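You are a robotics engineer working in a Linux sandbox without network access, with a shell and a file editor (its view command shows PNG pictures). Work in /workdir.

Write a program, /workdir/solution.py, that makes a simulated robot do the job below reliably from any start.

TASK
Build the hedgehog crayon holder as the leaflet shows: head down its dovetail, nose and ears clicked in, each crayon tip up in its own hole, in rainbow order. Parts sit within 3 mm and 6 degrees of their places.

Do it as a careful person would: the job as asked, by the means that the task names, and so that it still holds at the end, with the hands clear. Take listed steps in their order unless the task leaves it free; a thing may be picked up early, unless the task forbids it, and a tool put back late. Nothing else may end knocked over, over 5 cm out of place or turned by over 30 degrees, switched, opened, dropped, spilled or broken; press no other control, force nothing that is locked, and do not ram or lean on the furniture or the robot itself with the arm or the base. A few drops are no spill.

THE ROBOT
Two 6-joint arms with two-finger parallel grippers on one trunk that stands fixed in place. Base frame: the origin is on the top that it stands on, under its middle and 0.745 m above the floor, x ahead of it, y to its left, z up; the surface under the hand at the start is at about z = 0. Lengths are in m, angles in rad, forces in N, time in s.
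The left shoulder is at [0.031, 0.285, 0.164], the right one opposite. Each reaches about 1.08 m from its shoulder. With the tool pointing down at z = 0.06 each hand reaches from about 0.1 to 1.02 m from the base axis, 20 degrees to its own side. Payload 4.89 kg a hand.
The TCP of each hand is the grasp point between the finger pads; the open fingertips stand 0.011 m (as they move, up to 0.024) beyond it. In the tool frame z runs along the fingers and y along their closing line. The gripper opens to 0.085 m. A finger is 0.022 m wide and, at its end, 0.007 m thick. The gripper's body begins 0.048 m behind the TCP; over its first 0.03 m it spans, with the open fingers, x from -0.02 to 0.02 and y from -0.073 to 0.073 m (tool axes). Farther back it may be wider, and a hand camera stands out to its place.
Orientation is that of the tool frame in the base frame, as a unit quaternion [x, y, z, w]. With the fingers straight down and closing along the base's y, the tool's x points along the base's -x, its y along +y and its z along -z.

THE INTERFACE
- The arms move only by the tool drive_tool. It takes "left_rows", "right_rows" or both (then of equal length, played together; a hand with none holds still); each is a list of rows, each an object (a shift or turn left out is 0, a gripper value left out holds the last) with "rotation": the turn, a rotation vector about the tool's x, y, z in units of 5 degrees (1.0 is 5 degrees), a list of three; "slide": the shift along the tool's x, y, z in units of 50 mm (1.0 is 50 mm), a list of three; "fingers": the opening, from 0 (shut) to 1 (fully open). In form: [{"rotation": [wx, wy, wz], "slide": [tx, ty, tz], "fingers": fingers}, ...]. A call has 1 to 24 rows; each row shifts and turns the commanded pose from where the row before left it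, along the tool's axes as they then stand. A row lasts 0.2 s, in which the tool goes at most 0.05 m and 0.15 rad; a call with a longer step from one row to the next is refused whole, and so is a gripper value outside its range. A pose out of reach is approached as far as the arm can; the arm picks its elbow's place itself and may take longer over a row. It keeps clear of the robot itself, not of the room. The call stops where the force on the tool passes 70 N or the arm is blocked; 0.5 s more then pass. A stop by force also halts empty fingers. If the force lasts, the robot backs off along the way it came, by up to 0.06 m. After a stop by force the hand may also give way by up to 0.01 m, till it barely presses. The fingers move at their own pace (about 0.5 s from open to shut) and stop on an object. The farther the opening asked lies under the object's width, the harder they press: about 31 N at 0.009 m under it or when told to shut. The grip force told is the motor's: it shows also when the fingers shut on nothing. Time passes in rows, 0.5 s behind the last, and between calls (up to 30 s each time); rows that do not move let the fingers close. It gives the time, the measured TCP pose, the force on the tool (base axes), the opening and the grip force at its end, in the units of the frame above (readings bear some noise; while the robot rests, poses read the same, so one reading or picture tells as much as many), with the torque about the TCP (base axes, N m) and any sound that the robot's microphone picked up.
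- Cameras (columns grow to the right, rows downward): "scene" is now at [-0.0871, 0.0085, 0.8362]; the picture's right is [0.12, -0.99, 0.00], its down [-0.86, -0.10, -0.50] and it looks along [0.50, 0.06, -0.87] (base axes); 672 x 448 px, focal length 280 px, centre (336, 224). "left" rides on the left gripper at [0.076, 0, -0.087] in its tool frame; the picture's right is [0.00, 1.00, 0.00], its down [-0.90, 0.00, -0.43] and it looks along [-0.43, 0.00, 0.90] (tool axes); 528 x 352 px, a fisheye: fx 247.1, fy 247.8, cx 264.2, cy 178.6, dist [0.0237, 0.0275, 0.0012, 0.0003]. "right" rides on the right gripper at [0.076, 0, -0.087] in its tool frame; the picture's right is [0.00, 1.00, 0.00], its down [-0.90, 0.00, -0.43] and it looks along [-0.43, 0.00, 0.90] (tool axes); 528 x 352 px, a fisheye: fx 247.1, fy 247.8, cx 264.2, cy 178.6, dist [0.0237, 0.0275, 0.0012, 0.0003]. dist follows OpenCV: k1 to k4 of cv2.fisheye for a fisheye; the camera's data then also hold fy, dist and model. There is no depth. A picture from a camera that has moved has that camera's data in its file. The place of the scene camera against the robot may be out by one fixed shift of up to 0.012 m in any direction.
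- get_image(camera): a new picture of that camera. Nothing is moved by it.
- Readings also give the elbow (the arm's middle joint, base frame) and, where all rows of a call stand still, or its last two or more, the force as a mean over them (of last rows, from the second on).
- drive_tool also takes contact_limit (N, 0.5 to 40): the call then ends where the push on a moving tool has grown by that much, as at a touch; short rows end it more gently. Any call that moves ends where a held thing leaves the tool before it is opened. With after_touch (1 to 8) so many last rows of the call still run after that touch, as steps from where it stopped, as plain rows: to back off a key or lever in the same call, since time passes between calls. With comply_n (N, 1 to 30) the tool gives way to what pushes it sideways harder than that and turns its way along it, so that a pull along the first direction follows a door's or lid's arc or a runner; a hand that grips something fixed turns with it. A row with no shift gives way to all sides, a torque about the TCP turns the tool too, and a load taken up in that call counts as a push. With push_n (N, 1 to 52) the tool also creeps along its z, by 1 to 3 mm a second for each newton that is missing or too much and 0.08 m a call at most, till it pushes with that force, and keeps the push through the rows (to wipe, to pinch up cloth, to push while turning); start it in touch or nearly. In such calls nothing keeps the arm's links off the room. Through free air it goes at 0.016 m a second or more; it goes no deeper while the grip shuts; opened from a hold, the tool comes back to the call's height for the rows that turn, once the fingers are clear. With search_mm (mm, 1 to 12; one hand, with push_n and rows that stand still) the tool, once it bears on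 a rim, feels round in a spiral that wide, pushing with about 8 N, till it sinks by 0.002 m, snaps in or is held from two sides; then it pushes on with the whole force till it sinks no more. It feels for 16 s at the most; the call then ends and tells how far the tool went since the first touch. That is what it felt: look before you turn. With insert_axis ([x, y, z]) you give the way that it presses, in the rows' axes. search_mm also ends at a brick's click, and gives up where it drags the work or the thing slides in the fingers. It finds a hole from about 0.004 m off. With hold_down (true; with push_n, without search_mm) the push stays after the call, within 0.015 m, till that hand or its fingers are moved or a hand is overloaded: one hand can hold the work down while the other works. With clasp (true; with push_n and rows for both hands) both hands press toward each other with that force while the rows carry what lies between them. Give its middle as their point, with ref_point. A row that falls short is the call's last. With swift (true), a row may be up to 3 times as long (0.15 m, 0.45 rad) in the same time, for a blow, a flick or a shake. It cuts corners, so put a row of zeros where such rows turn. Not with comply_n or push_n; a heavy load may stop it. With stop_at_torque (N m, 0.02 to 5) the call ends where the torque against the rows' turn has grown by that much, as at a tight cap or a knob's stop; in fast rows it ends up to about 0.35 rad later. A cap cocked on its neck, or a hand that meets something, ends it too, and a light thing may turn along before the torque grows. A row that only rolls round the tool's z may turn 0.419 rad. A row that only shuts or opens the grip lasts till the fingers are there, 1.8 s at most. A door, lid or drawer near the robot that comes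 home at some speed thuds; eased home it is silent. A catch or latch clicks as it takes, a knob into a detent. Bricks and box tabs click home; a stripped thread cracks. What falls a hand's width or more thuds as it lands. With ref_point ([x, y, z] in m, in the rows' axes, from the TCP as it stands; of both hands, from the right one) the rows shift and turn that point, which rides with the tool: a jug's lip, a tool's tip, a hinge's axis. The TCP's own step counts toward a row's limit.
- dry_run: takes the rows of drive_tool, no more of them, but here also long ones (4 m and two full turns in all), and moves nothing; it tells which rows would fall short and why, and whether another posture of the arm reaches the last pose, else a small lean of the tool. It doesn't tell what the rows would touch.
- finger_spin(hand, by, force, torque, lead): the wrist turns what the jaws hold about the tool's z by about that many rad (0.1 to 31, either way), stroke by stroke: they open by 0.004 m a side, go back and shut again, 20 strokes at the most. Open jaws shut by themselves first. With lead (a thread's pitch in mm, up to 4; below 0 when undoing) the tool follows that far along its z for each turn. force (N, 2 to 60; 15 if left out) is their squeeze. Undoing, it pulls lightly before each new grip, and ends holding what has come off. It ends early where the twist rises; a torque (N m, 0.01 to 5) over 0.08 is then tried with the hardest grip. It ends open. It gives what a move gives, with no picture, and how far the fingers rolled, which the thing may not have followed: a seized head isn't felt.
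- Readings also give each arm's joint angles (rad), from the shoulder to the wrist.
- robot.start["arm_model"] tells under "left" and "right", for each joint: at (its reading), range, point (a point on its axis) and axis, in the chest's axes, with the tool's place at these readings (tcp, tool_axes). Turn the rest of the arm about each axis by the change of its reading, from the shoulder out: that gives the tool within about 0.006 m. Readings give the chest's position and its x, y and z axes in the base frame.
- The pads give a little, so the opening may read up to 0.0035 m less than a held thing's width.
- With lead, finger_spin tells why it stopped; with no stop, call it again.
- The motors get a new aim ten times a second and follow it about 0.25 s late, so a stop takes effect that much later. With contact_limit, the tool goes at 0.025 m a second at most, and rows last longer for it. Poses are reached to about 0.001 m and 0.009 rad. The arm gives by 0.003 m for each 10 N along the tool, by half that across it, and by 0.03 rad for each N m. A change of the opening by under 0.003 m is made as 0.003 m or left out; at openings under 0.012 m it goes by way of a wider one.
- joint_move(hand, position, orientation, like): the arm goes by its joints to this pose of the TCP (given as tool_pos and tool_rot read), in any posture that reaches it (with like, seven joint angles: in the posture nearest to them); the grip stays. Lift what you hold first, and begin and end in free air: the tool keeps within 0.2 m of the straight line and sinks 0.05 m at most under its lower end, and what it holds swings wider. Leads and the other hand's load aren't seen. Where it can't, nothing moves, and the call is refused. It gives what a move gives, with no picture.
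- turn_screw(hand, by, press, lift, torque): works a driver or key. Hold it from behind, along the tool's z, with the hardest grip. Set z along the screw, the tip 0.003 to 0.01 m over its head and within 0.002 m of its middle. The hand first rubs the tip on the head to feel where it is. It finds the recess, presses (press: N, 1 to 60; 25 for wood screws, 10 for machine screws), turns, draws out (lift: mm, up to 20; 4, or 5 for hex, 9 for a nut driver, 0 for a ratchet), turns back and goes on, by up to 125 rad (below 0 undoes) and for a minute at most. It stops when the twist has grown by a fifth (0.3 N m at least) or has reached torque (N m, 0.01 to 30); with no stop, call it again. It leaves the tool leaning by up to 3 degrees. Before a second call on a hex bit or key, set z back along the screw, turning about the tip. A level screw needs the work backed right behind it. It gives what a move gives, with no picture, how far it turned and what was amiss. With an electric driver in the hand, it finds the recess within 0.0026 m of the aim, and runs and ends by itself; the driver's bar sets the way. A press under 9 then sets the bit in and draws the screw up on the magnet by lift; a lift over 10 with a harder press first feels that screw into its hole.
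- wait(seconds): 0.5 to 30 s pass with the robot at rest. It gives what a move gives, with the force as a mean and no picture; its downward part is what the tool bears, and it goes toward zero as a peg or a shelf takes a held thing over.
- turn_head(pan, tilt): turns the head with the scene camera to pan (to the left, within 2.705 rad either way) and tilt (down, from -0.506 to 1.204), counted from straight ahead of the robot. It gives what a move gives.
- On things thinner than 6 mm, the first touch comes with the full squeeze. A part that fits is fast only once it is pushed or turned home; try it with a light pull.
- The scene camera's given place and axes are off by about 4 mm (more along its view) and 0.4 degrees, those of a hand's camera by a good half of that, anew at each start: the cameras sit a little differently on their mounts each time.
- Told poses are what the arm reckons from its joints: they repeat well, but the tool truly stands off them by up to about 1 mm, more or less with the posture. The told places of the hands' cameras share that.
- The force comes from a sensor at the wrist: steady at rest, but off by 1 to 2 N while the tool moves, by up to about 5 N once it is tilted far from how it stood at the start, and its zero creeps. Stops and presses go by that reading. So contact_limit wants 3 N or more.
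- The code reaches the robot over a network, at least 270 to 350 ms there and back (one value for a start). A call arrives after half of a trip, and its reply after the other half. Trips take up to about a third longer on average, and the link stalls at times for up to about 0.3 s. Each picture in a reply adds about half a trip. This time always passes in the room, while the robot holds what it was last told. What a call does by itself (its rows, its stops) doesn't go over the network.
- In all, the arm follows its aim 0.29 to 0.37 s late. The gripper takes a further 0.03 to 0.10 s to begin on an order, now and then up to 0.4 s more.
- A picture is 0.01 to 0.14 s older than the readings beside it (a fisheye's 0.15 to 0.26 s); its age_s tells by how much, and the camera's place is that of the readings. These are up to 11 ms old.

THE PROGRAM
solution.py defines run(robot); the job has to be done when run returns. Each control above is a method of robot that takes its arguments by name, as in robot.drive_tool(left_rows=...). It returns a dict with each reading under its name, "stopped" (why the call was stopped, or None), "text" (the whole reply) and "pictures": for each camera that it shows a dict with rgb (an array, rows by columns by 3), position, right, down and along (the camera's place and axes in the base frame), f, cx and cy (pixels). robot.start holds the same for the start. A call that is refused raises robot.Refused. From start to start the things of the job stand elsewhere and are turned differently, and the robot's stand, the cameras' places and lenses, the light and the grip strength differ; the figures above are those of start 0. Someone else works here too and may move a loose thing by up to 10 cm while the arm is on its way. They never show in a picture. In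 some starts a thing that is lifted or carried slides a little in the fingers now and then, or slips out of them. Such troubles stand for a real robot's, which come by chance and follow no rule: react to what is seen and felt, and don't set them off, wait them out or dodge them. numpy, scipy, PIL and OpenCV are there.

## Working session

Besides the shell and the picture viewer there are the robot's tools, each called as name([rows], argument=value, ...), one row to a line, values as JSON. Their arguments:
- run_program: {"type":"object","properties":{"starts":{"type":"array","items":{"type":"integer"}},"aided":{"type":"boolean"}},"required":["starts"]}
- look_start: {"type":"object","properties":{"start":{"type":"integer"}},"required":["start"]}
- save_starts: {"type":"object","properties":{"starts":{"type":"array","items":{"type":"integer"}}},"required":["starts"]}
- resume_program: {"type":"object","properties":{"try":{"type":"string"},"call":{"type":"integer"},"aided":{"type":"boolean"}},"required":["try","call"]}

Start 0 reads:
time: 0.0
left_tool_pos: [0.5302, 0.1829, 0.3711]
left_tool_rot: [0.001, 1.0, 0.0, 0.0]
left_ft_force: [0.0, 0.0, 0.0]
left_torque: [0.0, 0.0, 0.0]
left_width: 0.0853
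left_finger_force: 0.0
left_joint angles: [0.209, 0.042, 0.0, 1.466, 1.508, 1.571, 0.208]
left_elbow: [0.0761, 0.4092, 0.5888]
right_tool_pos: [0.5007, -0.2536, 0.3595]
right_tool_rot: [0.001, 1.0, 0.0, 0.0]
right_ft_force: [0.0, 0.0, 0.0]
right_torque: [0.0, 0.0, 0.0]
right_width: 0.0853
right_finger_force: 0.2
right_joint angles: [0.073, -0.094, 0.0, 1.628, 1.534, 1.571, 0.073]
right_elbow: [0.0192, -0.416, 0.587]
chest position: [0.0, 0.0001, 0.164]
chest axes: [[1.0, -0.0004, 0.0], [0.0004, 1.0, 0.0], [0.0, 0.0, 1.0]]
head pan, tilt: [0.115, 1.045]
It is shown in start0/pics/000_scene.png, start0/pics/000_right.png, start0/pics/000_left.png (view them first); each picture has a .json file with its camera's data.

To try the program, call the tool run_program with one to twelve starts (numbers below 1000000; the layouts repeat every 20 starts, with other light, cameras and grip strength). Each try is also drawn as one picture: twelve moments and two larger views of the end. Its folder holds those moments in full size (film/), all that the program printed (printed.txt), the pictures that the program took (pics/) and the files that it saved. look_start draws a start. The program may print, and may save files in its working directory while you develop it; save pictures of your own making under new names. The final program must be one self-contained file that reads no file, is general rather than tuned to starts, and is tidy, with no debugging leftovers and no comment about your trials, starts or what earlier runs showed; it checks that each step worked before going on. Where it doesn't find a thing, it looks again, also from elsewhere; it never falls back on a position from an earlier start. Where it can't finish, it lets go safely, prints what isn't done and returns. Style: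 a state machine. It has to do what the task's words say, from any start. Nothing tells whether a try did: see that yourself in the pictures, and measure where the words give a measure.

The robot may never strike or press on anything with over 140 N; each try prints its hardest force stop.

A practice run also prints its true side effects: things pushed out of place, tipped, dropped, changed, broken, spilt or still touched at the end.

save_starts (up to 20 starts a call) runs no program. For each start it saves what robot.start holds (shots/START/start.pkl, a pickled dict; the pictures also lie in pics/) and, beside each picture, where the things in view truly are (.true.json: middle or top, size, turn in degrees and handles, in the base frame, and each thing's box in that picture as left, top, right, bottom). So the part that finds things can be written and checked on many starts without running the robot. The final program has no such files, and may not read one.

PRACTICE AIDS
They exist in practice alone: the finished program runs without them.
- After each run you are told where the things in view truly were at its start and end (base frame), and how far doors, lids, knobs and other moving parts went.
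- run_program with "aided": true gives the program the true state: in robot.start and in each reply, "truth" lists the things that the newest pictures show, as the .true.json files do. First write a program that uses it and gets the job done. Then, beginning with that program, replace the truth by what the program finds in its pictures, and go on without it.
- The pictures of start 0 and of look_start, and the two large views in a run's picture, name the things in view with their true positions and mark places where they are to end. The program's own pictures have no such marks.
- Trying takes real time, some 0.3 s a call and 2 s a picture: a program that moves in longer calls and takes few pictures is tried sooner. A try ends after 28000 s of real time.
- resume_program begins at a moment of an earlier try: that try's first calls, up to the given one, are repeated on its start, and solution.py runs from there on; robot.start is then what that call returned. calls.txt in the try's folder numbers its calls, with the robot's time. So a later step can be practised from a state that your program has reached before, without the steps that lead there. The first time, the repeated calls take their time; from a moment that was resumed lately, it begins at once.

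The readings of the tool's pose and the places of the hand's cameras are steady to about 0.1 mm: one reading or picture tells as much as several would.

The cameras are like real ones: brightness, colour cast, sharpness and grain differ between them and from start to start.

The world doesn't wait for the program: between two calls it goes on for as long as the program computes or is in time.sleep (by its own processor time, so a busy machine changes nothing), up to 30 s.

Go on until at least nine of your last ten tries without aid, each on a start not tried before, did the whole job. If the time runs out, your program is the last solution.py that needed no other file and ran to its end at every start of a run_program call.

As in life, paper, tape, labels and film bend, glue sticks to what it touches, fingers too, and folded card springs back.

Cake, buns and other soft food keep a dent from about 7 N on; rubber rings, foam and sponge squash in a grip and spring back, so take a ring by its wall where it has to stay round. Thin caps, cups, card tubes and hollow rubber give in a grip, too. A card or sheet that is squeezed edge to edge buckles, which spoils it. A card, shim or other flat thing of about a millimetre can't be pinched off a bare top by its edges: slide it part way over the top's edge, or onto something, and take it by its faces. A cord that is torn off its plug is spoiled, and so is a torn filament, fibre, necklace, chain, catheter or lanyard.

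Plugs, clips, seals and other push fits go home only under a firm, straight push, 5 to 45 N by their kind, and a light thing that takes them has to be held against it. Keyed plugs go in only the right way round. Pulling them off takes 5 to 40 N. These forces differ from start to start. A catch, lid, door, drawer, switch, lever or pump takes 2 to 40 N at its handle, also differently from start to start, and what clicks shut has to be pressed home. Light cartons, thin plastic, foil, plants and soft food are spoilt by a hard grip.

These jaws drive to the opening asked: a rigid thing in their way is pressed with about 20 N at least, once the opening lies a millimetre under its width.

```bash
cd /workdir && ls -laR . | head -50 && cat start0/pics/*.json && nproc && free -g && python3 -c "import cv2, scipy, numpy, sys; print(cv2.__version__, scipy.__version__, numpy.__version__, sys.version)"
```

```text
.:
total 16
drwxr-xr-x  4 agent agent 4096 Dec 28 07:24 .
drwxr-xr-x 22 root  root  4096 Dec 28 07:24 ..
drwxr-xr-x  2 agent agent 4096 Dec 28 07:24 pics
drwxr-xr-x  3 agent agent 4096 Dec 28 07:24 start0

./pics:
total 8
drwxr-xr-x 2 agent agent 4096 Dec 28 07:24 .
drwxr-xr-x 4 agent agent 4096 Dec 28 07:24 ..

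./start0:
total 12
drwxr-xr-x 3 agent agent 4096 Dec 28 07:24 .
drwxr-xr-x 4 agent agent 4096 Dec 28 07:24 ..
drwxr-xr-x 2 agent agent 4096 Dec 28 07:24 pics

./start0/pics:
total 1092
drwxr-xr-x 2 agent agent   4096 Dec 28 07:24 .
drwxr-xr-x 3 agent agent   4096 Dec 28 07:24 ..
-rw-r--r-- 1 agent agent    268 Jan  1  1970 000_left.json
-rw-r--r-- 1 agent agent 294574 Jan  1  1970 000_left.png
-rw-r--r-- 1 agent agent    265 Jan  1  1970 000_right.json
-rw-r--r-- 1 agent agent 277332 Jan  1  1970 000_right.png
-rw-r--r-- 1 agent agent    197 Jan  1  1970 000_scene.json
-rw-r--r-- 1 agent agent 520433 Jan  1  1970 000_scene.png
{"position": [0.4549, 0.1828, 0.4587], "right": [0.0001, 1.0, -0.0003], "down": [0.9026, 0.0, 0.4305], "along": [0.4305, -0.0003, -0.9026], "f": 247.1, "cx": 264.2, "cy": 178.6, "fy": 247.8, "dist": [0.0237, 0.0275, 0.0012, 0.0003], "model": "fisheye", "age_s": 0.179}{"position": [0.4243, -0.2533, 0.446], "right": [-0.0001, 1.0, -0.0], "down": [0.9026, 0.0001, 0.4304], "along": [0.4304, 0.0, -0.9026], "f": 247.1, "cx": 264.2, "cy": 178.6, "fy": 247.8, "dist": [0.0237, 0.0275, 0.0012, 0.0003], "model": "fisheye", "age_s": 0.242}{"position": [-0.0871, 0.0085, 0.8362], "right": [0.1153, -0.9933, 0.0], "down": [-0.8595, -0.0998, -0.5014], "along": [0.498, 0.0578, -0.8652], "f": 279.7, "cx": 336.0, "cy": 224.0, "age_s": 0.04}2
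               total        used        free      shared  buff/cache   available
Mem:               3           0           3           0           0           3
Swap:              0           0           0
4.12.0 1.16.1 2.3.5 3.13.15 (main, Aug  5 2026, 12:25:43) [GCC 15.3.0]
```

View /workdir/start0/pics/000_scene.png

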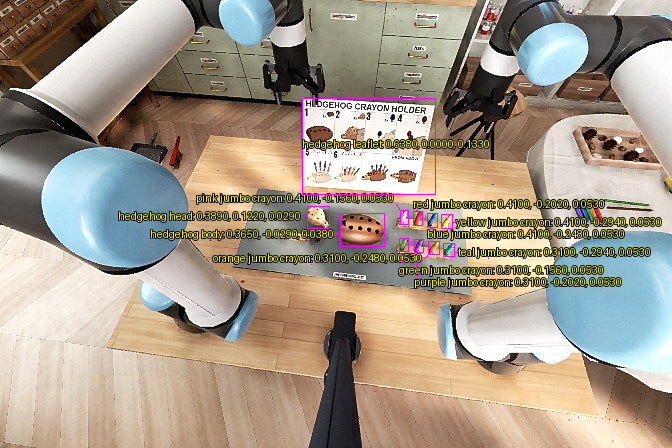

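View /workdir/start0/pics/000_right.png

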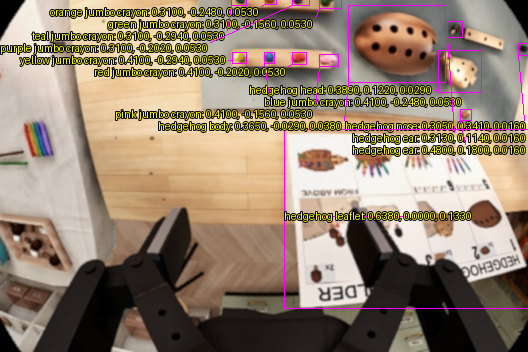

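View /workdir/start0/pics/000_left.png

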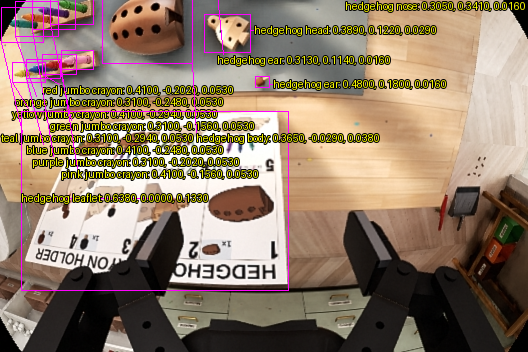

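save_starts(starts=[0,1,2,3,4,5,6,7,8,9,10,11,12,13,14,15,16,17,18,19])

```text
shots/0: start.pkl, pics/000_scene.true.json, pics/000_right.true.json, pics/000_left.true.json
shots/1: start.pkl, pics/000_scene.true.json, pics/000_right.true.json, pics/000_left.true.json
shots/2: start.pkl, pics/000_scene.true.json, pics/000_right.true.json, pics/000_left.true.json
shots/3: start.pkl, pics/000_scene.true.json, pics/000_right.true.json, pics/000_left.true.json
shots/4: start.pkl, pics/000_scene.true.json, pics/000_right.true.json, pics/000_left.true.json
shots/5: start.pkl, pics/000_scene.true.json, pics/000_right.true.json, pics/000_left.true.json
shots/6: start.pkl, pics/000_scene.true.json, pics/000_right.true.json, pics/000_left.true.json
shots/7: start.pkl, pics/000_scene.true.json, pics/000_right.true.json, pics/000_left.true.json
shots/8: start.pkl, pics/000_scene.true.json, pics/000_right.true.json, pics/000_left.true.json
shots/9: start.pkl, pics/000_scene.true.json, pics/000_right.true.json, pics/000_left.true.json
shots/10: start.pkl, pics/000_scene.true.json, pics/000_right.true.json, pics/000_left.true.json
shots/11: start.pkl, pics/000_scene.true.json, pics/000_right.true.json, pics/000_left.true.json
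shots/12: start.pkl, pics/000_scene.true.json, pics/000_right.true.json, pics/000_left.true.json
shots/13: start.pkl, pics/000_scene.true.json, pics/000_right.true.json, pics/000_left.true.json
shots/14: start.pkl, pics/000_scene.true.json, pics/000_right.true.json, pics/000_left.true.json
shots/15: start.pkl, pics/000_scene.true.json, pics/000_right.true.json, pics/000_left.true.json
shots/16: start.pkl, pics/000_scene.true.json, pics/000_right.true.json, pics/000_left.true.json
shots/17: start.pkl, pics/000_scene.true.json, pics/000_right.true.json, pics/000_left.true.json
shots/18: start.pkl, pics/000_scene.true.json, pics/000_right.true.json, pics/000_left.true.json
shots/19: start.pkl, pics/000_scene.true.json, pics/000_right.true.json, pics/000_left.true.json
```

look_start(start=1)

```text
time: 0.0
left_tool_pos: [0.5887, 0.1656, 0.3351]
left_tool_rot: [0.0, 1.0, 0.0, -0.001]
left_ft_force: [0.0, 0.0, 0.0]
left_torque: [0.0, 0.0, 0.0]
left_width: 0.0852
left_finger_force: 0.0
left_joint angles: [0.216, 0.188, 0.0, 1.395, 1.58, 1.569, 0.216]
left_elbow: [0.1359, 0.3959, 0.5819]
right_tool_pos: [0.6524, -0.3925, 0.307]
right_tool_rot: [0.001, 1.0, -0.001, 0.0]
right_ft_force: [0.0, 0.0, 0.0]
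right_torque: [0.0, 0.0, 0.0]
right_width: 0.0852
right_finger_force: 0.1
right_joint angles: [-0.18, 0.206, 0.0, 1.443, 1.651, 1.573, -0.18]
right_elbow: [0.1469, -0.4289, 0.58]
chest position: [-0.0, -0.0001, 0.1642]
chest axes: [[1.0, -0.0004, 0.0], [0.0004, 1.0, 0.0], [0.0, 0.0, 1.0]]
head pan, tilt: [0.105, 1.1]
pictures: runs/002_start1/pics/000_scene.png, runs/002_start1/pics/000_right.png, runs/002_start1/pics/000_left.png
```

```bash
cd /workdir && ls -R shots/0 runs; for c in scene left right; do cat shots/0/pics/000_$c.true.json; echo; echo; done; python3 -c "
import pickle
d=pickle.load(open('shots/0/start.pkl','rb'))
for k,v in d.items():
    if k=='pictures':
        for c,p in v.items(): print(c,{a:(b if a!='rgb' else b.shape) for a,b in p.items()})
    else: print(k,':',v)
"
```

```text
runs:
002_start1

runs/002_start1:
pics

runs/002_start1/pics:
000_left.json
000_left.png
000_right.json
000_right.png
000_scene.json
000_scene.png

shots/0:
pics
start.pkl

shots/0/pics:
000_left.json
000_left.png
000_left.true.json
000_right.json
000_right.png
000_right.true.json
000_scene.json
000_scene.png
000_scene.true.json
{"time_s": 0.0, "things": [{"name": "hedgehog head", "centre": [0.389, 0.122, 0.029], "size": [0.076, 0.054, 0.04], "yaw": 57.0, "tilt": 0, "foot_top_z": [0.009, 0.049], "box": [307, 206, 329, 228]}, {"name": "red jumbo crayon", "centre": [0.41, -0.202, 0.053], "size": [0.014, 0.014, 0.088], "yaw": -90.0, "tilt": 0, "foot_top_z": [0.009, 0.097], "box": [413, 211, 422, 225]}, {"name": "orange jumbo crayon", "centre": [0.31, -0.248, 0.053], "size": [0.014, 0.014, 0.088], "yaw": -90.0, "tilt": 0, "foot_top_z": [0.009, 0.097], "box": [428, 241, 439, 254]}, {"name": "yellow jumbo crayon", "centre": [0.41, -0.294, 0.053], "size": [0.014, 0.014, 0.088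], "yaw": -90.0, "tilt": 0, "foot_top_z": [0.009, 0.097], "box": [441, 214, 452, 228]}, {"name": "green jumbo crayon", "centre": [0.31, -0.156, 0.053], "size": [0.014, 0.014, 0.088], "yaw": -90.0, "tilt": 0, "foot_top_z": [0.009, 0.097], "box": [399, 238, 408, 251]}, {"name": "teal jumbo crayon", "centre": [0.31, -0.294, 0.053], "size": [0.014, 0.014, 0.088], "yaw": -90.0, "tilt": 0, "foot_top_z": [0.009, 0.097], "box": [443, 243, 454, 256]}, {"name": "blue jumbo crayon", "centre": [0.41, -0.248, 0.053], "size": [0.014, 0.014, 0.088], "yaw": -90.0, "tilt": 0, "foot_top_z": [0.009, 0.097], "box": [427, 213, 437, 227]}, {"name": "purple jumbo crayon", "centre": [0.31, -0.202, 0.053], "size": [0.014, 0.014, 0.088], "yaw": -90.0, "tilt": 0, "foot_top_z": [0.009, 0.097], "box": [414, 239, 423, 252]}, {"name": "pink jumbo crayon", "centre": [0.41, -0.156, 0.053], "size": [0.014, 0.014, 0.088], "yaw": -90.0, "tilt": 0, "foot_top_z": [0.009, 0.097], "box": [400, 210, 408, 224]}, {"name": "hedgehog nose", "centre": [0.305, 0.341, 0.016], "size": [0.014, 0.014, 0.026], "yaw": 93.0, "tilt": 90, "foot_top_z": [0.009, 0.024]}, {"name": "hedgehog ear", "centre": [0.313, 0.114, 0.016], "size": [0.014, 0.014, 0.026], "yaw": 139.0, "tilt": 90, "foot_top_z": [0.009, 0.024]}, {"name": "hedgehog ear", "centre": [0.48, 0.18, 0.016], "size": [0.014, 0.014, 0.026], "yaw": -58.0, "tilt": 90, "foot_top_z": [0.009, 0.024]}, {"name": "hedgehog leaflet", "centre": [0.638, 0.0, 0.133], "size": [0.42, 0.193, 0.265], "yaw": -89.0, "tilt": 0, "foot_top_z": [0.0, 0.265], "box": [302, 98, 435, 194]}, {"name": "hedgehog body", "centre": [0.365, -0.029, 0.038], "size": [0.141, 0.111, 0.058], "yaw": -90.0, "tilt": 0, "foot_top_z": [0.009, 0.067], "box": [340, 213, 384, 246]}]}

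{"time_s": 0.0, "things": [{"name": "hedgehog head", "centre": [0.389, 0.122, 0.029], "size": [0.076, 0.054, 0.04], "yaw": 57.0, "tilt": 0, "foot_top_z": [0.009, 0.049], "box": [204, 14, 250, 52]}, {"name": "red jumbo crayon", "centre": [0.41, -0.202, 0.053], "size": [0.014, 0.014, 0.088], "yaw": -90.0, "tilt": 0, "foot_top_z": [0.009, 0.097], "box": [42, 54, 76, 74]}, {"name": "orange jumbo crayon", "centre": [0.31, -0.248, 0.053], "size": [0.014, 0.014, 0.088], "yaw": -90.0, "tilt": 0, "foot_top_z": [0.009, 0.097], "box": [15, 1, 58, 36]}, {"name": "yellow jumbo crayon", "centre": [0.41, -0.294, 0.053], "size": [0.014, 0.014, 0.088], "yaw": -90.0, "tilt": 0, "foot_top_z": [0.009, 0.097], "box": [12, 62, 45, 82]}, {"name": "green jumbo crayon", "centre": [0.31, -0.156, 0.053], "size": [0.014, 0.014, 0.088], "yaw": -90.0, "tilt": 0, "foot_top_z": [0.009, 0.097], "box": [50, -10, 93, 24]}, {"name": "teal jumbo crayon", "centre": [0.31, -0.294, 0.053], "size": [0.014, 0.014, 0.088], "yaw": -90.0, "tilt": 0, "foot_top_z": [0.009, 0.097], "box": [1, 7, 43, 42]}, {"name": "blue jumbo crayon", "centre": [0.41, -0.248, 0.053], "size": [0.014, 0.014, 0.088], "yaw": -90.0, "tilt": 0, "foot_top_z": [0.009, 0.097], "box": [26, 59, 60, 78]}, {"name": "purple jumbo crayon", "centre": [0.31, -0.202, 0.053], "size": [0.014, 0.014, 0.088], "yaw": -90.0, "tilt": 0, "foot_top_z": [0.009, 0.097], "box": [32, -4, 75, 29]}, {"name": "pink jumbo crayon", "centre": [0.41, -0.156, 0.053], "size": [0.014, 0.014, 0.088], "yaw": -90.0, "tilt": 0, "foot_top_z": [0.009, 0.097], "box": [61, 50, 93, 69]}, {"name": "hedgehog nose", "centre": [0.305, 0.341, 0.016], "size": [0.014, 0.014, 0.026], "yaw": 93.0, "tilt": 90, "foot_top_z": [0.009, 0.024], "box": [347, -17, 363, -6]}, {"name": "hedgehog ear",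 "centre": [0.313, 0.114, 0.016], "size": [0.014, 0.014, 0.026], "yaw": 139.0, "tilt": 90, "foot_top_z": [0.009, 0.024], "box": [217, -20, 230, -6]}, {"name": "hedgehog ear", "centre": [0.48, 0.18, 0.016], "size": [0.014, 0.014, 0.026], "yaw": -58.0, "tilt": 90, "foot_top_z": [0.009, 0.024], "box": [255, 76, 269, 87]}, {"name": "hedgehog leaflet", "centre": [0.638, 0.0, 0.133], "size": [0.42, 0.193, 0.265], "yaw": -89.0, "tilt": 0, "foot_top_z": [0.0, 0.265], "box": [21, 111, 288, 290]}, {"name": "hedgehog body", "centre": [0.365, -0.029, 0.038], "size": [0.141, 0.111, 0.058], "yaw": -90.0, "tilt": 0, "foot_top_z": [0.009, 0.067], "box": [102, -13, 192, 63]}]}

{"time_s": 0.0, "things": [{"name": "hedgehog head", "centre": [0.389, 0.122, 0.029], "size": [0.076, 0.054, 0.04], "yaw": 57.0, "tilt": 0, "foot_top_z": [0.009, 0.049], "box": [438, 50, 481, 92]}, {"name": "red jumbo crayon", "centre": [0.41, -0.202, 0.053], "size": [0.014, 0.014, 0.088], "yaw": -90.0, "tilt": 0, "foot_top_z": [0.009, 0.097], "box": [292, 52, 306, 64]}, {"name": "orange jumbo crayon", "centre": [0.31, -0.248, 0.053], "size": [0.014, 0.014, 0.088], "yaw": -90.0, "tilt": 0, "foot_top_z": [0.009, 0.097], "box": [265, -16, 276, 4]}, {"name": "yellow jumbo crayon", "centre": [0.41, -0.294, 0.053], "size": [0.014, 0.014, 0.088], "yaw": -90.0, "tilt": 0, "foot_top_z": [0.009, 0.097], "box": [232, 52, 246, 63]}, {"name": "green jumbo crayon", "centre": [0.31, -0.156, 0.053], "size": [0.014, 0.014, 0.088], "yaw": -90.0, "tilt": 0, "foot_top_z": [0.009, 0.097], "box": [319, -14, 341, 8]}, {"name": "teal jumbo crayon", "centre": [0.31, -0.294, 0.053], "size": [0.014, 0.014, 0.088], "yaw": -90.0, "tilt": 0, "foot_top_z": [0.009, 0.097], "box": [231, -16, 246, 5]}, {"name": "blue jumbo crayon", "centre": [0.41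, -0.248, 0.053], "size": [0.014, 0.014, 0.088], "yaw": -90.0, "tilt": 0, "foot_top_z": [0.009, 0.097], "box": [264, 52, 274, 63]}, {"name": "purple jumbo crayon", "centre": [0.31, -0.202, 0.053], "size": [0.014, 0.014, 0.088], "yaw": -90.0, "tilt": 0, "foot_top_z": [0.009, 0.097], "box": [292, -15, 309, 5]}, {"name": "pink jumbo crayon", "centre": [0.41, -0.156, 0.053], "size": [0.014, 0.014, 0.088], "yaw": -90.0, "tilt": 0, "foot_top_z": [0.009, 0.097], "box": [319, 54, 338, 66]}, {"name": "hedgehog nose", "centre": [0.305, 0.341, 0.016], "size": [0.014, 0.014, 0.026], "yaw": 93.0, "tilt": 90, "foot_top_z": [0.009, 0.024], "box": [518, 43, 530, 55]}, {"name": "hedgehog ear", "centre": [0.313, 0.114, 0.016], "size": [0.014, 0.014, 0.026], "yaw": 139.0, "tilt": 90, "foot_top_z": [0.009, 0.024], "box": [447, 21, 462, 37]}, {"name": "hedgehog ear", "centre": [0.48, 0.18, 0.016], "size": [0.014, 0.014, 0.026], "yaw": -58.0, "tilt": 90, "foot_top_z": [0.009, 0.024], "box": [460, 109, 471, 120]}, {"name": "hedgehog leaflet", "centre": [0.638, 0.0, 0.133], "size": [0.42, 0.193, 0.265], "yaw": -89.0, "tilt": 0, "foot_top_z": [0.0, 0.265], "box": [284, 129, 531, 308]}, {"name": "hedgehog body", "centre": [0.365, -0.029, 0.038], "size": [0.141, 0.111, 0.058], "yaw": -90.0, "tilt": 0, "foot_top_z": [0.009, 0.067], "box": [348, 5, 445, 82]}]}

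stopped : None
text : time: 0.0
left_tool_pos: [0.5302, 0.1829, 0.3711]
left_tool_rot: [0.001, 1.0, 0.0, 0.0]
left_ft_force: [0.0, 0.0, 0.0]
left_torque: [0.0, 0.0, 0.0]
left_width: 0.0853
left_finger_force: 0.0
left_joint angles: [0.209, 0.042, 0.0, 1.466, 1.508, 1.571, 0.208]
left_elbow: [0.0761, 0.4092, 0.5888]
right_tool_pos: [0.5007, -0.2536, 0.3595]
right_tool_rot: [0.001, 1.0, 0.0, 0.0]
right_ft_force: [0.0, 0.0, 0.0]
right_torque: [0.0, 0.0, 0.0]
right_width: 0.0853
right_finger_force: 0.2
right_joint angles: [0.073, -0.094, 0.0, 1.628, 1.534, 1.571, 0.073]
right_elbow: [0.0192, -0.416, 0.587]
chest position: [0.0, 0.0001, 0.164]
chest axes: [[1.0, -0.0004, 0.0], [0.0004, 1.0, 0.0], [0.0, 0.0, 1.0]]
head pan, tilt: [0.115, 1.045]
time : 0.0
left_tool_pos : [0.5302, 0.1829, 0.3711]
left_tool_rot : [0.001, 1.0, 0.0, 0.0]
left_ft_force : [0.0, 0.0, 0.0]
left_torque : [0.0, 0.0, 0.0]
left_width : 0.0853
left_finger_force : 0.0
left_joint angles : [0.209, 0.042, 0.0, 1.466, 1.508, 1.571, 0.208]
left_elbow : [0.0761, 0.4092, 0.5888]
right_tool_pos : [0.5007, -0.2536, 0.3595]
right_tool_rot : [0.001, 1.0, 0.0, 0.0]
right_ft_force : [0.0, 0.0, 0.0]
right_torque : [0.0, 0.0, 0.0]
right_width : 0.0853
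right_finger_force : 0.2
right_joint angles : [0.073, -0.094, 0.0, 1.628, 1.534, 1.571, 0.073]
right_elbow : [0.0192, -0.416, 0.587]
chest position : [0.0, 0.0001, 0.164]
chest axes : [[1.0, -0.0004, 0.0], [0.0004, 1.0, 0.0], [0.0, 0.0, 1.0]]
head pan, tilt : [0.115, 1.045]
scene {'position': array([-0.0871,  0.0085,  0.8362]), 'right': array([ 0.1153, -0.9933,  0.    ]), 'down': array([-0.8595, -0.0998, -0.5014]), 'along': array([ 0.498 ,  0.0578, -0.8652]), 'f': 279.7, 'cx': 336.0, 'cy': 224.0, 'age_s': 0.04, 'rgb': (448, 672, 3)}
right {'position': array([ 0.4243, -0.2533,  0.446 ]), 'right': array([-1.e-04,  1.e+00, -0.e+00]), 'down': array([9.026e-01, 1.000e-04, 4.304e-01]), 'along': array([ 0.4304,  0.    , -0.9026]), 'f': 247.1, 'cx': 264.2, 'cy': 178.6, 'fy': 247.8, 'dist': array([0.0237, 0.0275, 0.0012, 0.0003]), 'model': 'fisheye', 'age_s': 0.242, 'rgb': (352, 528, 3)}
left {'position': array([0.4549, 0.1828, 0.4587]), 'right': array([ 1.e-04,  1.e+00, -3.e-04]), 'down': array([0.9026, 0.    , 0.4305]), 'along': array([ 4.305e-01, -3.000e-04, -9.026e-01]), 'f': 247.1, 'cx': 264.2, 'cy': 178.6, 'fy': 247.8, 'dist': array([0.0237, 0.0275, 0.0012, 0.0003]), 'model': 'fisheye', 'age_s': 0.179, 'rgb': (352, 528, 3)}
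arm_model : {'left': {'at': [0.20909, 0.04224, 0.0, 1.46625, 1.50849, 1.57062, 0.20839], 'range': [[-2.96706, 2.96706], [-1.65806, 1.95477], [0.0, 0.0], [0.03491, 2.86234], [-1.15192, 4.76475], [-2.96706, 2.96706], [-3.05433, 3.05433]], 'point': [[0.06, 0.42, 0.0], [0.0313, 0.285, 0.0], [0.0313, 0.285, 0.0], [0.0761, 0.4094, 0.4247], [0.4588, 0.3282, 0.4491], [0.4324, 0.204, 0.4491], [0.5302, 0.1832, 0.3491]], 'axis': [[0.0, 0.0, -1.0], [0.2076, 0.9782, 0.0], [0.0, 0.0, 0.0], [0.2076, 0.9782, 0.0], [-0.2076, -0.9782, 0.0], [0.9782, -0.2076, 0.0001], [0.0, 0.0002, 1.0]], 'slides': [False, False, False, False, False, False, False], 'tcp': [0.5303, 0.1832, 0.2071], 'tool_axes': [[-1.0, 0.0008, 0.0], [0.0008, 1.0, -0.0002], [0.0, -0.0002, -1.0]]}, 'right': {'at': [0.07348, -0.09407, 0.0, 1.62839, 1.53414, 1.5708, 0.074], 'range': [[-2.96706, 2.96706], [-1.65806, 1.95477], [0.0, 0.0], [0.03491, 2.86234], [-1.15192, 4.76475], [-2.96706, 2.96706], [-3.05433, 3.05433]], 'point': [[0.06, -0.42, 0.0], [0.0499, -0.2824, 0.0], [0.0499, -0.2824, 0.0], [0.0197, -0.4159, 0.4232], [0.4103, -0.3872, 0.4375], [0.401, -0.2605, 0.4375], [0.5007, -0.2532, 0.3375]], 'axis': [[0.0, 0.0, 1.0], [-0.0734, 0.9973, 0.0], [0.0, 0.0, 0.0], [-0.0734, 0.9973, 0.0], [0.0734, -0.9973, 0.0], [-0.9973, -0.0734, 0.0001], [-0.0001, 0.0, -1.0]], 'slides': [False, False, False, False, False, False, False], 'tcp': [0.5007, -0.2532, 0.1954], 'tool_axes': [[-1.0, 0.0006, 0.0001], [0.0006, 1.0, 0.0], [-0.0001, 0.0, -1.0]]}}
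```

View /workdir/runs/002_start1/pics/000_scene.png

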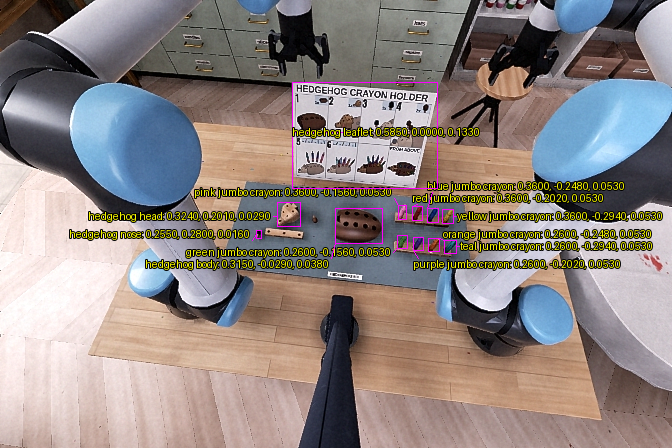

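```bash
cd /workdir && cat > tab.py <<'E'
import json,pickle
for s in range(20):
    T={}
    for c in ('scene','left','right'):
        for t in json.load(open(f'shots/{s}/pics/000_{c}.true.json'))['things']:
            T[(t['name'],tuple(t['centre']))]=t
    d=pickle.load(open(f'shots/{s}/start.pkl','rb'))
    print('--',s,d['left_tool_pos'],d['right_tool_pos'],d['head pan, tilt'],d['pictures']['scene']['position'],d['pictures']['scene']['f'],d['pictures']['left']['f'])
    cr=[]
    for (n,c),t in sorted(T.items()):
        if 'crayon' in n: cr.append(f"{n.split()[0]}{c[:2]}" + (f" t{t['tilt']} z{c[2]}" if t['tilt'] or c[2]!=0.053 else ''))
        else: print('   ',n[9:],c,t['size'],t['yaw'],t['tilt'],t['foot_top_z'])
    print('   ',' '.join(cr))
E
python3 tab.py
```

```text
-- 0 [0.5302, 0.1829, 0.3711] [0.5007, -0.2536, 0.3595] [0.115, 1.045] [-0.0871  0.0085  0.8362] 279.7 247.1
    body (0.365, -0.029, 0.038) [0.141, 0.111, 0.058] -90.0 0 [0.009, 0.067]
    ear (0.313, 0.114, 0.016) [0.014, 0.014, 0.026] 139.0 90 [0.009, 0.024]
    ear (0.48, 0.18, 0.016) [0.014, 0.014, 0.026] -58.0 90 [0.009, 0.024]
    head (0.389, 0.122, 0.029) [0.076, 0.054, 0.04] 57.0 0 [0.009, 0.049]
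    leaflet (0.638, 0.0, 0.133) [0.42, 0.193, 0.265] -89.0 0 [0.0, 0.265]
    nose (0.305, 0.341, 0.016) [0.014, 0.014, 0.026] 93.0 90 [0.009, 0.024]
    blue(0.41, -0.248) green(0.31, -0.156) orange(0.31, -0.248) pink(0.41, -0.156) purple(0.31, -0.202) red(0.41, -0.202) teal(0.31, -0.294) yellow(0.41, -0.294)
-- 1 [0.5887, 0.1656, 0.3351] [0.6524, -0.3925, 0.307] [0.105, 1.1] [-0.0913  0.0072  0.8323] 286.5 247.1
    body (0.315, -0.029, 0.038) [0.141, 0.111, 0.058] -90.0 0 [0.009, 0.067]
    ear (0.325, 0.113, 0.016) [0.014, 0.014, 0.026] -155.0 90 [0.009, 0.024]
    ear (0.447, 0.001, 0.016) [0.014, 0.014, 0.026] -110.0 90 [0.009, 0.024]
    head (0.324, 0.201, 0.029) [0.076, 0.054, 0.04] -40.0 0 [0.009, 0.049]
    leaflet (0.585, 0.0, 0.133) [0.42, 0.193, 0.265] -90.0 0 [0.0, 0.265]
    nose (0.255, 0.28, 0.016) [0.014, 0.014, 0.026] -171.0 90 [0.009, 0.024]
    blue(0.36, -0.248) green(0.26, -0.156) orange(0.26, -0.248) pink(0.36, -0.156) purple(0.26, -0.202) red(0.36, -0.202) teal(0.26, -0.294) yellow(0.36, -0.294)
-- 2 [0.5104, 0.233, 0.3253] [0.5758, -0.3454, 0.3298] [-0.016, 1.084] [-0.0896 -0.0011  0.8335] 303.9 247.1
    body (0.315, -0.029, 0.038) [0.141, 0.111, 0.058] -90.0 0 [0.009, 0.067]
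    ear (0.306, 0.174, 0.016) [0.014, 0.014, 0.026] 14.0 90 [0.009, 0.024]
    ear (0.312, 0.129, 0.016) [0.014, 0.014, 0.026] -70.0 90 [0.009, 0.024]
    head (0.391, 0.155, 0.029) [0.076, 0.054, 0.04] 31.0 0 [0.009, 0.049]
    leaflet (0.593, 0.015, 0.133) [0.42, 0.193, 0.265] -89.0 0 [0.0, 0.265]
    nose (0.293, 0.307, 0.016) [0.014, 0.014, 0.026] -21.0 90 [0.009, 0.024]
    blue(0.36, -0.248) green(0.26, -0.156) orange(0.26, -0.248) pink(0.36, -0.156) purple(0.26, -0.202) red(0.36, -0.202) teal(0.26, -0.294) yellow(0.36, -0.294)
-- 3 [0.5749, 0.3038, 0.3015] [0.6687, -0.2895, 0.264] [-0.34, 1.201] [-0.1027 -0.0202  0.8258] 284.3 247.1
    ear (0.313, 0.231, 0.016) [0.014, 0.014, 0.026] 33.0 90 [0.009, 0.024]
    ear (0.359, 0.154, 0.016) [0.014, 0.014, 0.026] 160.0 90 [0.009, 0.024]
    head (0.397, 0.249, 0.029) [0.076, 0.054, 0.04] 168.0 0 [0.009, 0.049]
    leaflet (0.594, -0.028, 0.133) [0.42, 0.193, 0.265] -89.0 0 [0.0, 0.265]
    nose (0.308, 0.28, 0.016) [0.014, 0.014, 0.026] 13.0 90 [0.009, 0.024]
    blue(0.36, -0.198) green(0.26, -0.106) orange(0.26, -0.198) pink(0.36, -0.106) purple(0.26, -0.152) red(0.36, -0.152) teal(0.26, -0.244) yellow(0.36, -0.244)
-- 4 [0.6156, 0.4422, 0.3659] [0.553, -0.0924, 0.3096] [0.185, 1.044] [-0.0877  0.0135  0.8364] 306.3 247.1
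    body (0.365, 0.072, 0.038) [0.141, 0.111, 0.058] -90.0 0 [0.009, 0.067]
    ear (0.318, 0.181, 0.016) [0.014, 0.014, 0.026] -20.0 90 [0.009, 0.024]
    ear (0.474, 0.135, 0.016) [0.014, 0.014, 0.026] -21.0 90 [0.009, 0.024]
    head (0.443, 0.204, 0.029) [0.076, 0.054, 0.04] 61.0 0 [0.009, 0.049]
    kit board (0.345, 0.1, 0.013) [0.74, 0.31, 0.025] -90.0 0 [0.0, 0.025]
    leaflet (0.644, 0.073, 0.133) [0.42, 0.193, 0.265] -90.0 0 [0.0, 0.265]
    nose (0.306, 0.402, 0.016) [0.014, 0.014, 0.026] -100.0 90 [0.009, 0.024]
    blue(0.41, -0.148) green(0.31, -0.056) orange(0.31, -0.148) pink(0.41, -0.056) purple(0.31, -0.102) red(0.41, -0.102) teal(0.31, -0.194) yellow(0.41, -0.194)
-- 5 [0.5206, 0.2094, 0.3338] [0.5347, -0.168, 0.2911] [0.033, 1.052] [-0.0871  0.0025  0.8357] 322.0 247.1
    body (0.365, 0.071, 0.038) [0.141, 0.111, 0.058] -90.0 0 [0.009, 0.067]
    ear (0.352, 0.316, 0.016) [0.014, 0.014, 0.026] 133.0 90 [0.009, 0.024]
    ear (0.488, 0.314, 0.016) [0.014, 0.014, 0.026] 97.0 90 [0.009, 0.024]
    head (0.398, 0.239, 0.029) [0.076, 0.054, 0.04] -49.0 0 [0.009, 0.049]
    kit board (0.345, 0.1, 0.013) [0.74, 0.31, 0.025] -90.0 0 [0.0, 0.025]
    leaflet (0.635, 0.128, 0.133) [0.42, 0.193, 0.265] -88.0 0 [0.0, 0.265]
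    nose (0.293, 0.177, 0.016) [0.014, 0.014, 0.026] -154.0 90 [0.009, 0.024]
    blue(0.41, -0.148) green(0.31, -0.056) orange(0.31, -0.148) pink(0.41, -0.056) purple(0.31, -0.102) red(0.41, -0.102) teal(0.31, -0.194) yellow(0.41, -0.194)
-- 6 [0.5519, 0.2203, 0.274] [0.6184, -0.3745, 0.3656] [0.166, 1.1] [-0.0919  0.0115  0.8324] 288.8 247.1
    body (0.365, -0.029, 0.038) [0.141, 0.111, 0.058] -90.0 0 [0.009, 0.067]
    ear (0.409, 0.065, 0.016) [0.014, 0.014, 0.026] 124.0 90 [0.009, 0.024]
    ear (0.478, -0.001, 0.016) [0.014, 0.014, 0.026] -54.0 90 [0.009, 0.024]
    head (0.419, 0.191, 0.029) [0.076, 0.054, 0.04] 92.0 0 [0.009, 0.049]
    kit board (0.345, 0.0, 0.013) [0.74, 0.31, 0.025] -90.0 0 [0.0, 0.025]
    leaflet (0.645, 0.087, 0.133) [0.42, 0.193, 0.265] -89.0 0 [0.0, 0.265]
    nose (0.399, 0.272, 0.016) [0.014, 0.014, 0.026] 148.0 90 [0.009, 0.024]
    blue(0.41, -0.248) green(0.31, -0.156) orange(0.31, -0.248) pink(0.41, -0.156) purple(0.31, -0.202) red(0.41, -0.202) teal(0.31, -0.294) yellow(0.41, -0.294)
-- 7 [0.538, 0.1594, 0.3675] [0.525, -0.1968, 0.3438] [-0.073, 1.025] [-0.0852 -0.0055  0.8378] 313.9 247.1
    body (0.365, -0.029, 0.038) [0.141, 0.111, 0.058] -90.0 0 [0.009, 0.067]
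    ear (0.464, 0.124, 0.016) [0.014, 0.014, 0.026] -36.0 90 [0.009, 0.024]
    ear (0.469, 0.038, 0.016) [0.014, 0.014, 0.026] -48.0 90 [0.009, 0.024]
    head (0.387, 0.179, 0.029) [0.076, 0.054, 0.04] 122.0 0 [0.009, 0.049]
    kit board (0.345, 0.0, 0.013) [0.74, 0.31, 0.025] -90.0 0 [0.0, 0.025]
    leaflet (0.645, 0.058, 0.133) [0.42, 0.193, 0.265] -90.0 0 [0.0, 0.265]
    nose (0.351, 0.335, 0.016) [0.014, 0.014, 0.026] -76.0 90 [0.009, 0.024]
    blue(0.41, -0.248) green(0.31, -0.156) orange(0.31, -0.248) pink(0.41, -0.156) purple(0.31, -0.202) red(0.41, -0.202) teal(0.31, -0.294) yellow(0.41, -0.294)
-- 8 [0.5772, 0.392, 0.2666] [0.5465, -0.1253, 0.3199] [0.007, 1.08] [-8.940e-02  5.000e-04  8.336e-01] 276.8 247.1
    body (0.315, 0.072, 0.038) [0.141, 0.111, 0.058] -90.0 0 [0.009, 0.067]
    ear (0.398, 0.163, 0.016) [0.014, 0.014, 0.026] 52.0 90 [0.009, 0.024]
    ear (0.448, 0.144, 0.016) [0.014, 0.014, 0.026] 166.0 90 [0.009, 0.024]
    head (0.332, 0.25, 0.029) [0.076, 0.054, 0.04] 69.0 0 [0.009, 0.049]
    leaflet (0.592, 0.065, 0.133) [0.42, 0.193, 0.265] -91.0 0 [0.0, 0.265]
    nose (0.316, 0.335, 0.016) [0.014, 0.014, 0.026] -138.0 90 [0.009, 0.024]
    blue(0.36, -0.148) green(0.26, -0.056) orange(0.26, -0.148) pink(0.36, -0.056) purple(0.26, -0.102) red(0.36, -0.102) teal(0.26, -0.194) yellow(0.36, -0.194)
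-- 9 [0.5988, 0.2295, 0.3098] [0.5079, -0.238, 0.3346] [-0.131, 1.068] [-0.089  -0.0093  0.8346] 268.3 247.1
    body (0.365, -0.029, 0.038) [0.141, 0.111, 0.058] -90.0 0 [0.009, 0.067]
    ear (0.448, 0.033, 0.016) [0.014, 0.014, 0.026] -63.0 90 [0.009, 0.024]
    ear (0.535, 0.082, 0.011) [0.014, 0.014, 0.026] -107.0 130 [-0.005, 0.027]
    head (0.401, 0.141, 0.029) [0.076, 0.054, 0.04] -125.0 0 [0.009, 0.049]
    kit board (0.345, 0.0, 0.013) [0.74, 0.31, 0.025] -90.0 0 [0.0, 0.025]
    leaflet (0.639, -0.03, 0.133) [0.42, 0.193, 0.265] -89.0 0 [0.0, 0.265]
    nose (0.328, 0.314, 0.016) [0.014, 0.014, 0.026] 179.0 90 [0.009, 0.024]
    blue(0.41, -0.248) green(0.31, -0.156) orange(0.31, -0.248) pink(0.41, -0.156) purple(0.31, -0.202) red(0.41, -0.202) teal(0.31, -0.294) yellow(0.41, -0.294)
-- 10 [0.5605, 0.025, 0.2656] [0.4922, -0.3837, 0.3206] [-0.457, 1.096] [-0.0977 -0.0306  0.8326] 256.5 247.1
    body (0.365, -0.129, 0.038) [0.141, 0.111, 0.058] -90.0 0 [0.009, 0.067]
    ear (0.363, 0.061, 0.016) [0.014, 0.014, 0.026] -16.0 90 [0.009, 0.024]
    ear (0.443, 0.098, 0.016) [0.014, 0.014, 0.026] 80.0 90 [0.009, 0.024]
    head (0.409, 0.006, 0.029) [0.076, 0.054, 0.04] 7.0 0 [0.009, 0.049]
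    kit board (0.345, -0.1, 0.013) [0.74, 0.31, 0.025] -90.0 0 [0.0, 0.025]
    leaflet (0.642, -0.093, 0.133) [0.42, 0.193, 0.265] -89.0 0 [0.0, 0.265]
    nose (0.329, 0.193, 0.016) [0.014, 0.014, 0.026] 140.0 90 [0.009, 0.024]
    blue(0.41, -0.348) green(0.31, -0.256) orange(0.31, -0.348) pink(0.41, -0.256) purple(0.31, -0.302) red(0.41, -0.302) teal(0.31, -0.394) yellow(0.41, -0.394)
-- 11 [0.6515, 0.3322, 0.2891] [0.5174, -0.2163, 0.3633] [0.154, 1.11] [-0.0925  0.0106  0.8317] 299.2 247.1
    ear (0.33, 0.13, 0.016) [0.014, 0.014, 0.026] -11.0 90 [0.009, 0.024]
    ear (0.369, 0.186, 0.016) [0.014, 0.014, 0.026] -23.0 90 [0.009, 0.024]
    head (0.346, 0.26, 0.029) [0.076, 0.054, 0.04] 155.0 0 [0.009, 0.049]
    leaflet (0.585, 0.072, 0.133) [0.42, 0.193, 0.265] -88.0 0 [0.0, 0.265]
    nose (0.255, 0.119, 0.016) [0.014, 0.014, 0.026] 155.0 90 [0.009, 0.024]
    blue(0.36, -0.198) green(0.26, -0.106) orange(0.26, -0.198) pink(0.36, -0.106) purple(0.26, -0.152) red(0.36, -0.152) teal(0.26, -0.244) yellow(0.36, -0.244)
-- 12 [0.5171, 0.2172, 0.2936] [0.5901, -0.2335, 0.2837] [0.22, 0.929] [-0.0801  0.0178  0.8453] 317.7 247.1
    body (0.365, 0.021, 0.038) [0.141, 0.111, 0.058] -90.0 0 [0.009, 0.067]
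    ear (0.447, -0.024, 0.016) [0.014, 0.014, 0.026] -115.0 90 [0.009, 0.024]
    ear (0.473, 0.006, 0.016) [0.014, 0.014, 0.026] 12.0 90 [0.009, 0.024]
    head (0.417, 0.214, 0.029) [0.076, 0.054, 0.04] 14.0 0 [0.009, 0.049]
    kit board (0.345, 0.05, 0.013) [0.74, 0.31, 0.025] -90.0 0 [0.0, 0.025]
    leaflet (0.635, 0.05, 0.133) [0.42, 0.193, 0.265] -90.0 0 [0.0, 0.265]
    nose (0.295, 0.36, 0.016) [0.014, 0.014, 0.026] -134.0 90 [0.009, 0.024]
    blue(0.41, -0.198) green(0.31, -0.106) orange(0.31, -0.198) pink(0.41, -0.106) purple(0.31, -0.152) red(0.41, -0.152) teal(0.31, -0.244) yellow(0.41, -0.244)
-- 13 [0.5646, 0.2686, 0.2615] [0.5004, -0.2533, 0.2677] [0.042, 0.956] [-0.0802  0.0033  0.843 ] 310.0 247.1
    body (0.365, -0.029, 0.038) [0.141, 0.111, 0.058] -90.0 0 [0.009, 0.067]
    ear (0.387, 0.144, 0.016) [0.014, 0.014, 0.026] 159.0 90 [0.009, 0.024]
    ear (0.483, 0.134, 0.016) [0.014, 0.014, 0.026] 90.0 90 [0.009, 0.024]
    head (0.458, 0.209, 0.029) [0.076, 0.054, 0.04] -152.0 0 [0.009, 0.049]
    kit board (0.345, 0.0, 0.013) [0.74, 0.31, 0.025] -90.0 0 [0.0, 0.025]
    leaflet (0.644, -0.054, 0.133) [0.42, 0.193, 0.265] -90.0 0 [0.0, 0.265]
    nose (0.351, 0.296, 0.016) [0.014, 0.014, 0.026] 14.0 90 [0.009, 0.024]
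    blue(0.41, -0.248) green(0.31, -0.156) orange(0.31, -0.248) pink(0.41, -0.156) purple(0.31, -0.202) red(0.41, -0.202) teal(0.31, -0.294) yellow(0.41, -0.294)
-- 14 [0.5426, 0.1436, 0.3389] [0.5197, -0.2102, 0.3263] [0.164, 1.094] [-0.0913  0.0114  0.8328] 272.5 247.1
    body (0.315, 0.021, 0.038) [0.141, 0.111, 0.058] -90.0 0 [0.009, 0.067]
    ear (0.403, 0.227, 0.016) [0.014, 0.014, 0.026] 67.0 90 [0.009, 0.024]
    ear (0.427, 0.14, 0.016) [0.014, 0.014, 0.026] 86.0 90 [0.009, 0.024]
    head (0.419, -0.043, 0.029) [0.076, 0.054, 0.04] 84.0 0 [0.009, 0.049]
    kit board (0.295, 0.05, 0.013) [0.74, 0.31, 0.025] -90.0 0 [0.0, 0.025]
    leaflet (0.591, 0.114, 0.133) [0.42, 0.193, 0.265] -89.0 0 [0.0, 0.265]
    nose (0.256, 0.326, 0.016) [0.014, 0.014, 0.026] -75.0 90 [0.009, 0.024]
    blue(0.36, -0.198) green(0.26, -0.106) orange(0.26, -0.198) pink(0.36, -0.106) purple(0.26, -0.152) red(0.36, -0.152) teal(0.26, -0.244) yellow(0.36, -0.244)
-- 15 [0.5371, 0.1624, 0.3523] [0.639, -0.2737, 0.3258] [-0.288, 0.84] [-0.0761 -0.0249  0.8529] 264.6 247.1
    body (0.365, -0.029, 0.038) [0.141, 0.111, 0.058] -90.0 0 [0.009, 0.067]
    ear (0.411, 0.101, 0.016) [0.014, 0.014, 0.026] -138.0 90 [0.009, 0.024]
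    ear (0.417, 0.064, 0.016) [0.014, 0.014, 0.026] 169.0 90 [0.009, 0.024]
    head (0.403, 0.199, 0.029) [0.076, 0.054, 0.04] -105.0 0 [0.009, 0.049]
    kit board (0.345, 0.0, 0.013) [0.74, 0.31, 0.025] -90.0 0 [0.0, 0.025]
    leaflet (0.64, -0.006, 0.133) [0.42, 0.193, 0.265] -91.0 0 [0.0, 0.265]
    nose (0.368, 0.28, 0.016) [0.014, 0.014, 0.026] -92.0 90 [0.009, 0.024]
    blue(0.41, -0.248) green(0.31, -0.156) orange(0.31, -0.248) pink(0.41, -0.156) purple(0.31, -0.202) red(0.41, -0.202) teal(0.31, -0.294) yellow(0.41, -0.294)
-- 16 [0.5239, 0.2013, 0.3663] [0.574, -0.332, 0.3006] [0.049, 1.066] [-0.0884  0.0035  0.8347] 294.8 247.1
    body (0.315, 0.021, 0.038) [0.141, 0.111, 0.058] -90.0 0 [0.009, 0.067]
    ear (0.327, 0.136, 0.016) [0.014, 0.014, 0.026] 91.0 90 [0.009, 0.024]
    ear (0.352, 0.199, 0.016) [0.014, 0.014, 0.026] -175.0 90 [0.009, 0.024]
    head (0.435, -0.03, 0.029) [0.076, 0.054, 0.04] 92.0 0 [0.009, 0.049]
    leaflet (0.586, 0.081, 0.133) [0.42, 0.193, 0.265] -91.0 0 [0.0, 0.265]
    nose (0.441, 0.292, 0.016) [0.014, 0.014, 0.026] -176.0 90 [0.009, 0.024]
    blue(0.36, -0.198) green(0.26, -0.106) orange(0.26, -0.198) pink(0.36, -0.106) purple(0.26, -0.152) red(0.36, -0.152) teal(0.26, -0.244) yellow(0.36, -0.244)
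-- 17 [0.5426, 0.2487, 0.3184] [0.5611, -0.2221, 0.3149] [-0.122, 1.04] [-0.0867 -0.009   0.8366] 315.2 247.1
    body (0.365, -0.029, 0.038) [0.141, 0.111, 0.058] -90.0 0 [0.009, 0.067]
    ear (0.468, 0.113, 0.016) [0.014, 0.014, 0.026] 120.0 90 [0.009, 0.024]
    ear (0.523, 0.159, 0.007) [0.014, 0.014, 0.026] -24.0 90 [0.0, 0.015]
    head (0.374, 0.177, 0.029) [0.076, 0.054, 0.04] 75.0 0 [0.009, 0.049]
    kit board (0.345, 0.0, 0.013) [0.74, 0.31, 0.025] -90.0 0 [0.0, 0.025]
    leaflet (0.637, -0.011, 0.133) [0.42, 0.193, 0.265] -89.0 0 [0.0, 0.265]
    nose (0.381, 0.328, 0.016) [0.014, 0.014, 0.026] -89.0 90 [0.009, 0.024]
    blue(0.41, -0.248) green(0.31, -0.156) orange(0.31, -0.248) pink(0.41, -0.156) purple(0.31, -0.202) red(0.41, -0.202) teal(0.31, -0.294) yellow(0.41, -0.294)
-- 18 [0.5266, 0.1941, 0.3611] [0.537, -0.1625, 0.2657] [-0.07, 1.077] [-0.0892 -0.0049  0.8339] 295.5 247.1
    body (0.315, 0.021, 0.038) [0.141, 0.111, 0.058] -90.0 0 [0.009, 0.067]
    ear (0.27, -0.075, 0.016) [0.014, 0.014, 0.026] 60.0 90 [0.009, 0.024]
    ear (0.439, -0.081, 0.016) [0.014, 0.014, 0.026] -180.0 90 [0.009, 0.024]
    head (0.423, 0.134, 0.029) [0.076, 0.054, 0.04] 76.0 0 [0.009, 0.049]
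    kit board (0.295, 0.05, 0.013) [0.74, 0.31, 0.025] -90.0 0 [0.0, 0.025]
    leaflet (0.588, 0.078, 0.133) [0.42, 0.193, 0.265] -91.0 0 [0.0, 0.265]
    nose (0.4, 0.339, 0.016) [0.014, 0.014, 0.026] 158.0 90 [0.009, 0.024]
    blue(0.36, -0.198) green(0.26, -0.106) orange(0.26, -0.198) pink(0.36, -0.106) purple(0.26, -0.152) red(0.36, -0.152) teal(0.26, -0.244) yellow(0.36, -0.244)
-- 19 [0.4749, 0.0095, 0.2691] [0.4417, -0.5548, 0.2902] [-0.367, 1.087] [-0.0945 -0.0251  0.8333] 315.9 247.1
    body (0.315, -0.129, 0.038) [0.141, 0.111, 0.058] -90.0 0 [0.009, 0.067]
    ear (0.336, 0.039, 0.016) [0.014, 0.014, 0.026] 119.0 90 [0.009, 0.024]
    ear (0.418, 0.0, 0.016) [0.014, 0.014, 0.026] -70.0 90 [0.009, 0.024]
    head (0.263, 0.014, 0.029) [0.076, 0.054, 0.04] 1.0 0 [0.009, 0.049]
    kit board (0.295, -0.1, 0.013) [0.74, 0.31, 0.025] -90.0 0 [0.0, 0.025]
    leaflet (0.593, -0.177, 0.133) [0.42, 0.193, 0.265] -91.0 0 [0.0, 0.265]
    nose (0.305, 0.127, 0.016) [0.014, 0.014, 0.026] -8.0 90 [0.009, 0.024]
    blue(0.36, -0.348) green(0.26, -0.256) orange(0.26, -0.348) pink(0.36, -0.256) purple(0.26, -0.302) red(0.36, -0.302) teal(0.26, -0.394) yellow(0.36, -0.394)
```

```bash
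cd /workdir && mkdir -p v && python3 -c "
from PIL import Image
W=Image.new('RGB',(4*480,5*300))
for s in range(20):
    im=Image.open(f'shots/{s}/pics/000_scene.png').crop((210,130,490,305)).resize((480,300),Image.LANCZOS)
    W.paste(im,((s%4)*480,(s//4)*300))
W.save('v/all.png')
"
```

```text
(no output)
```

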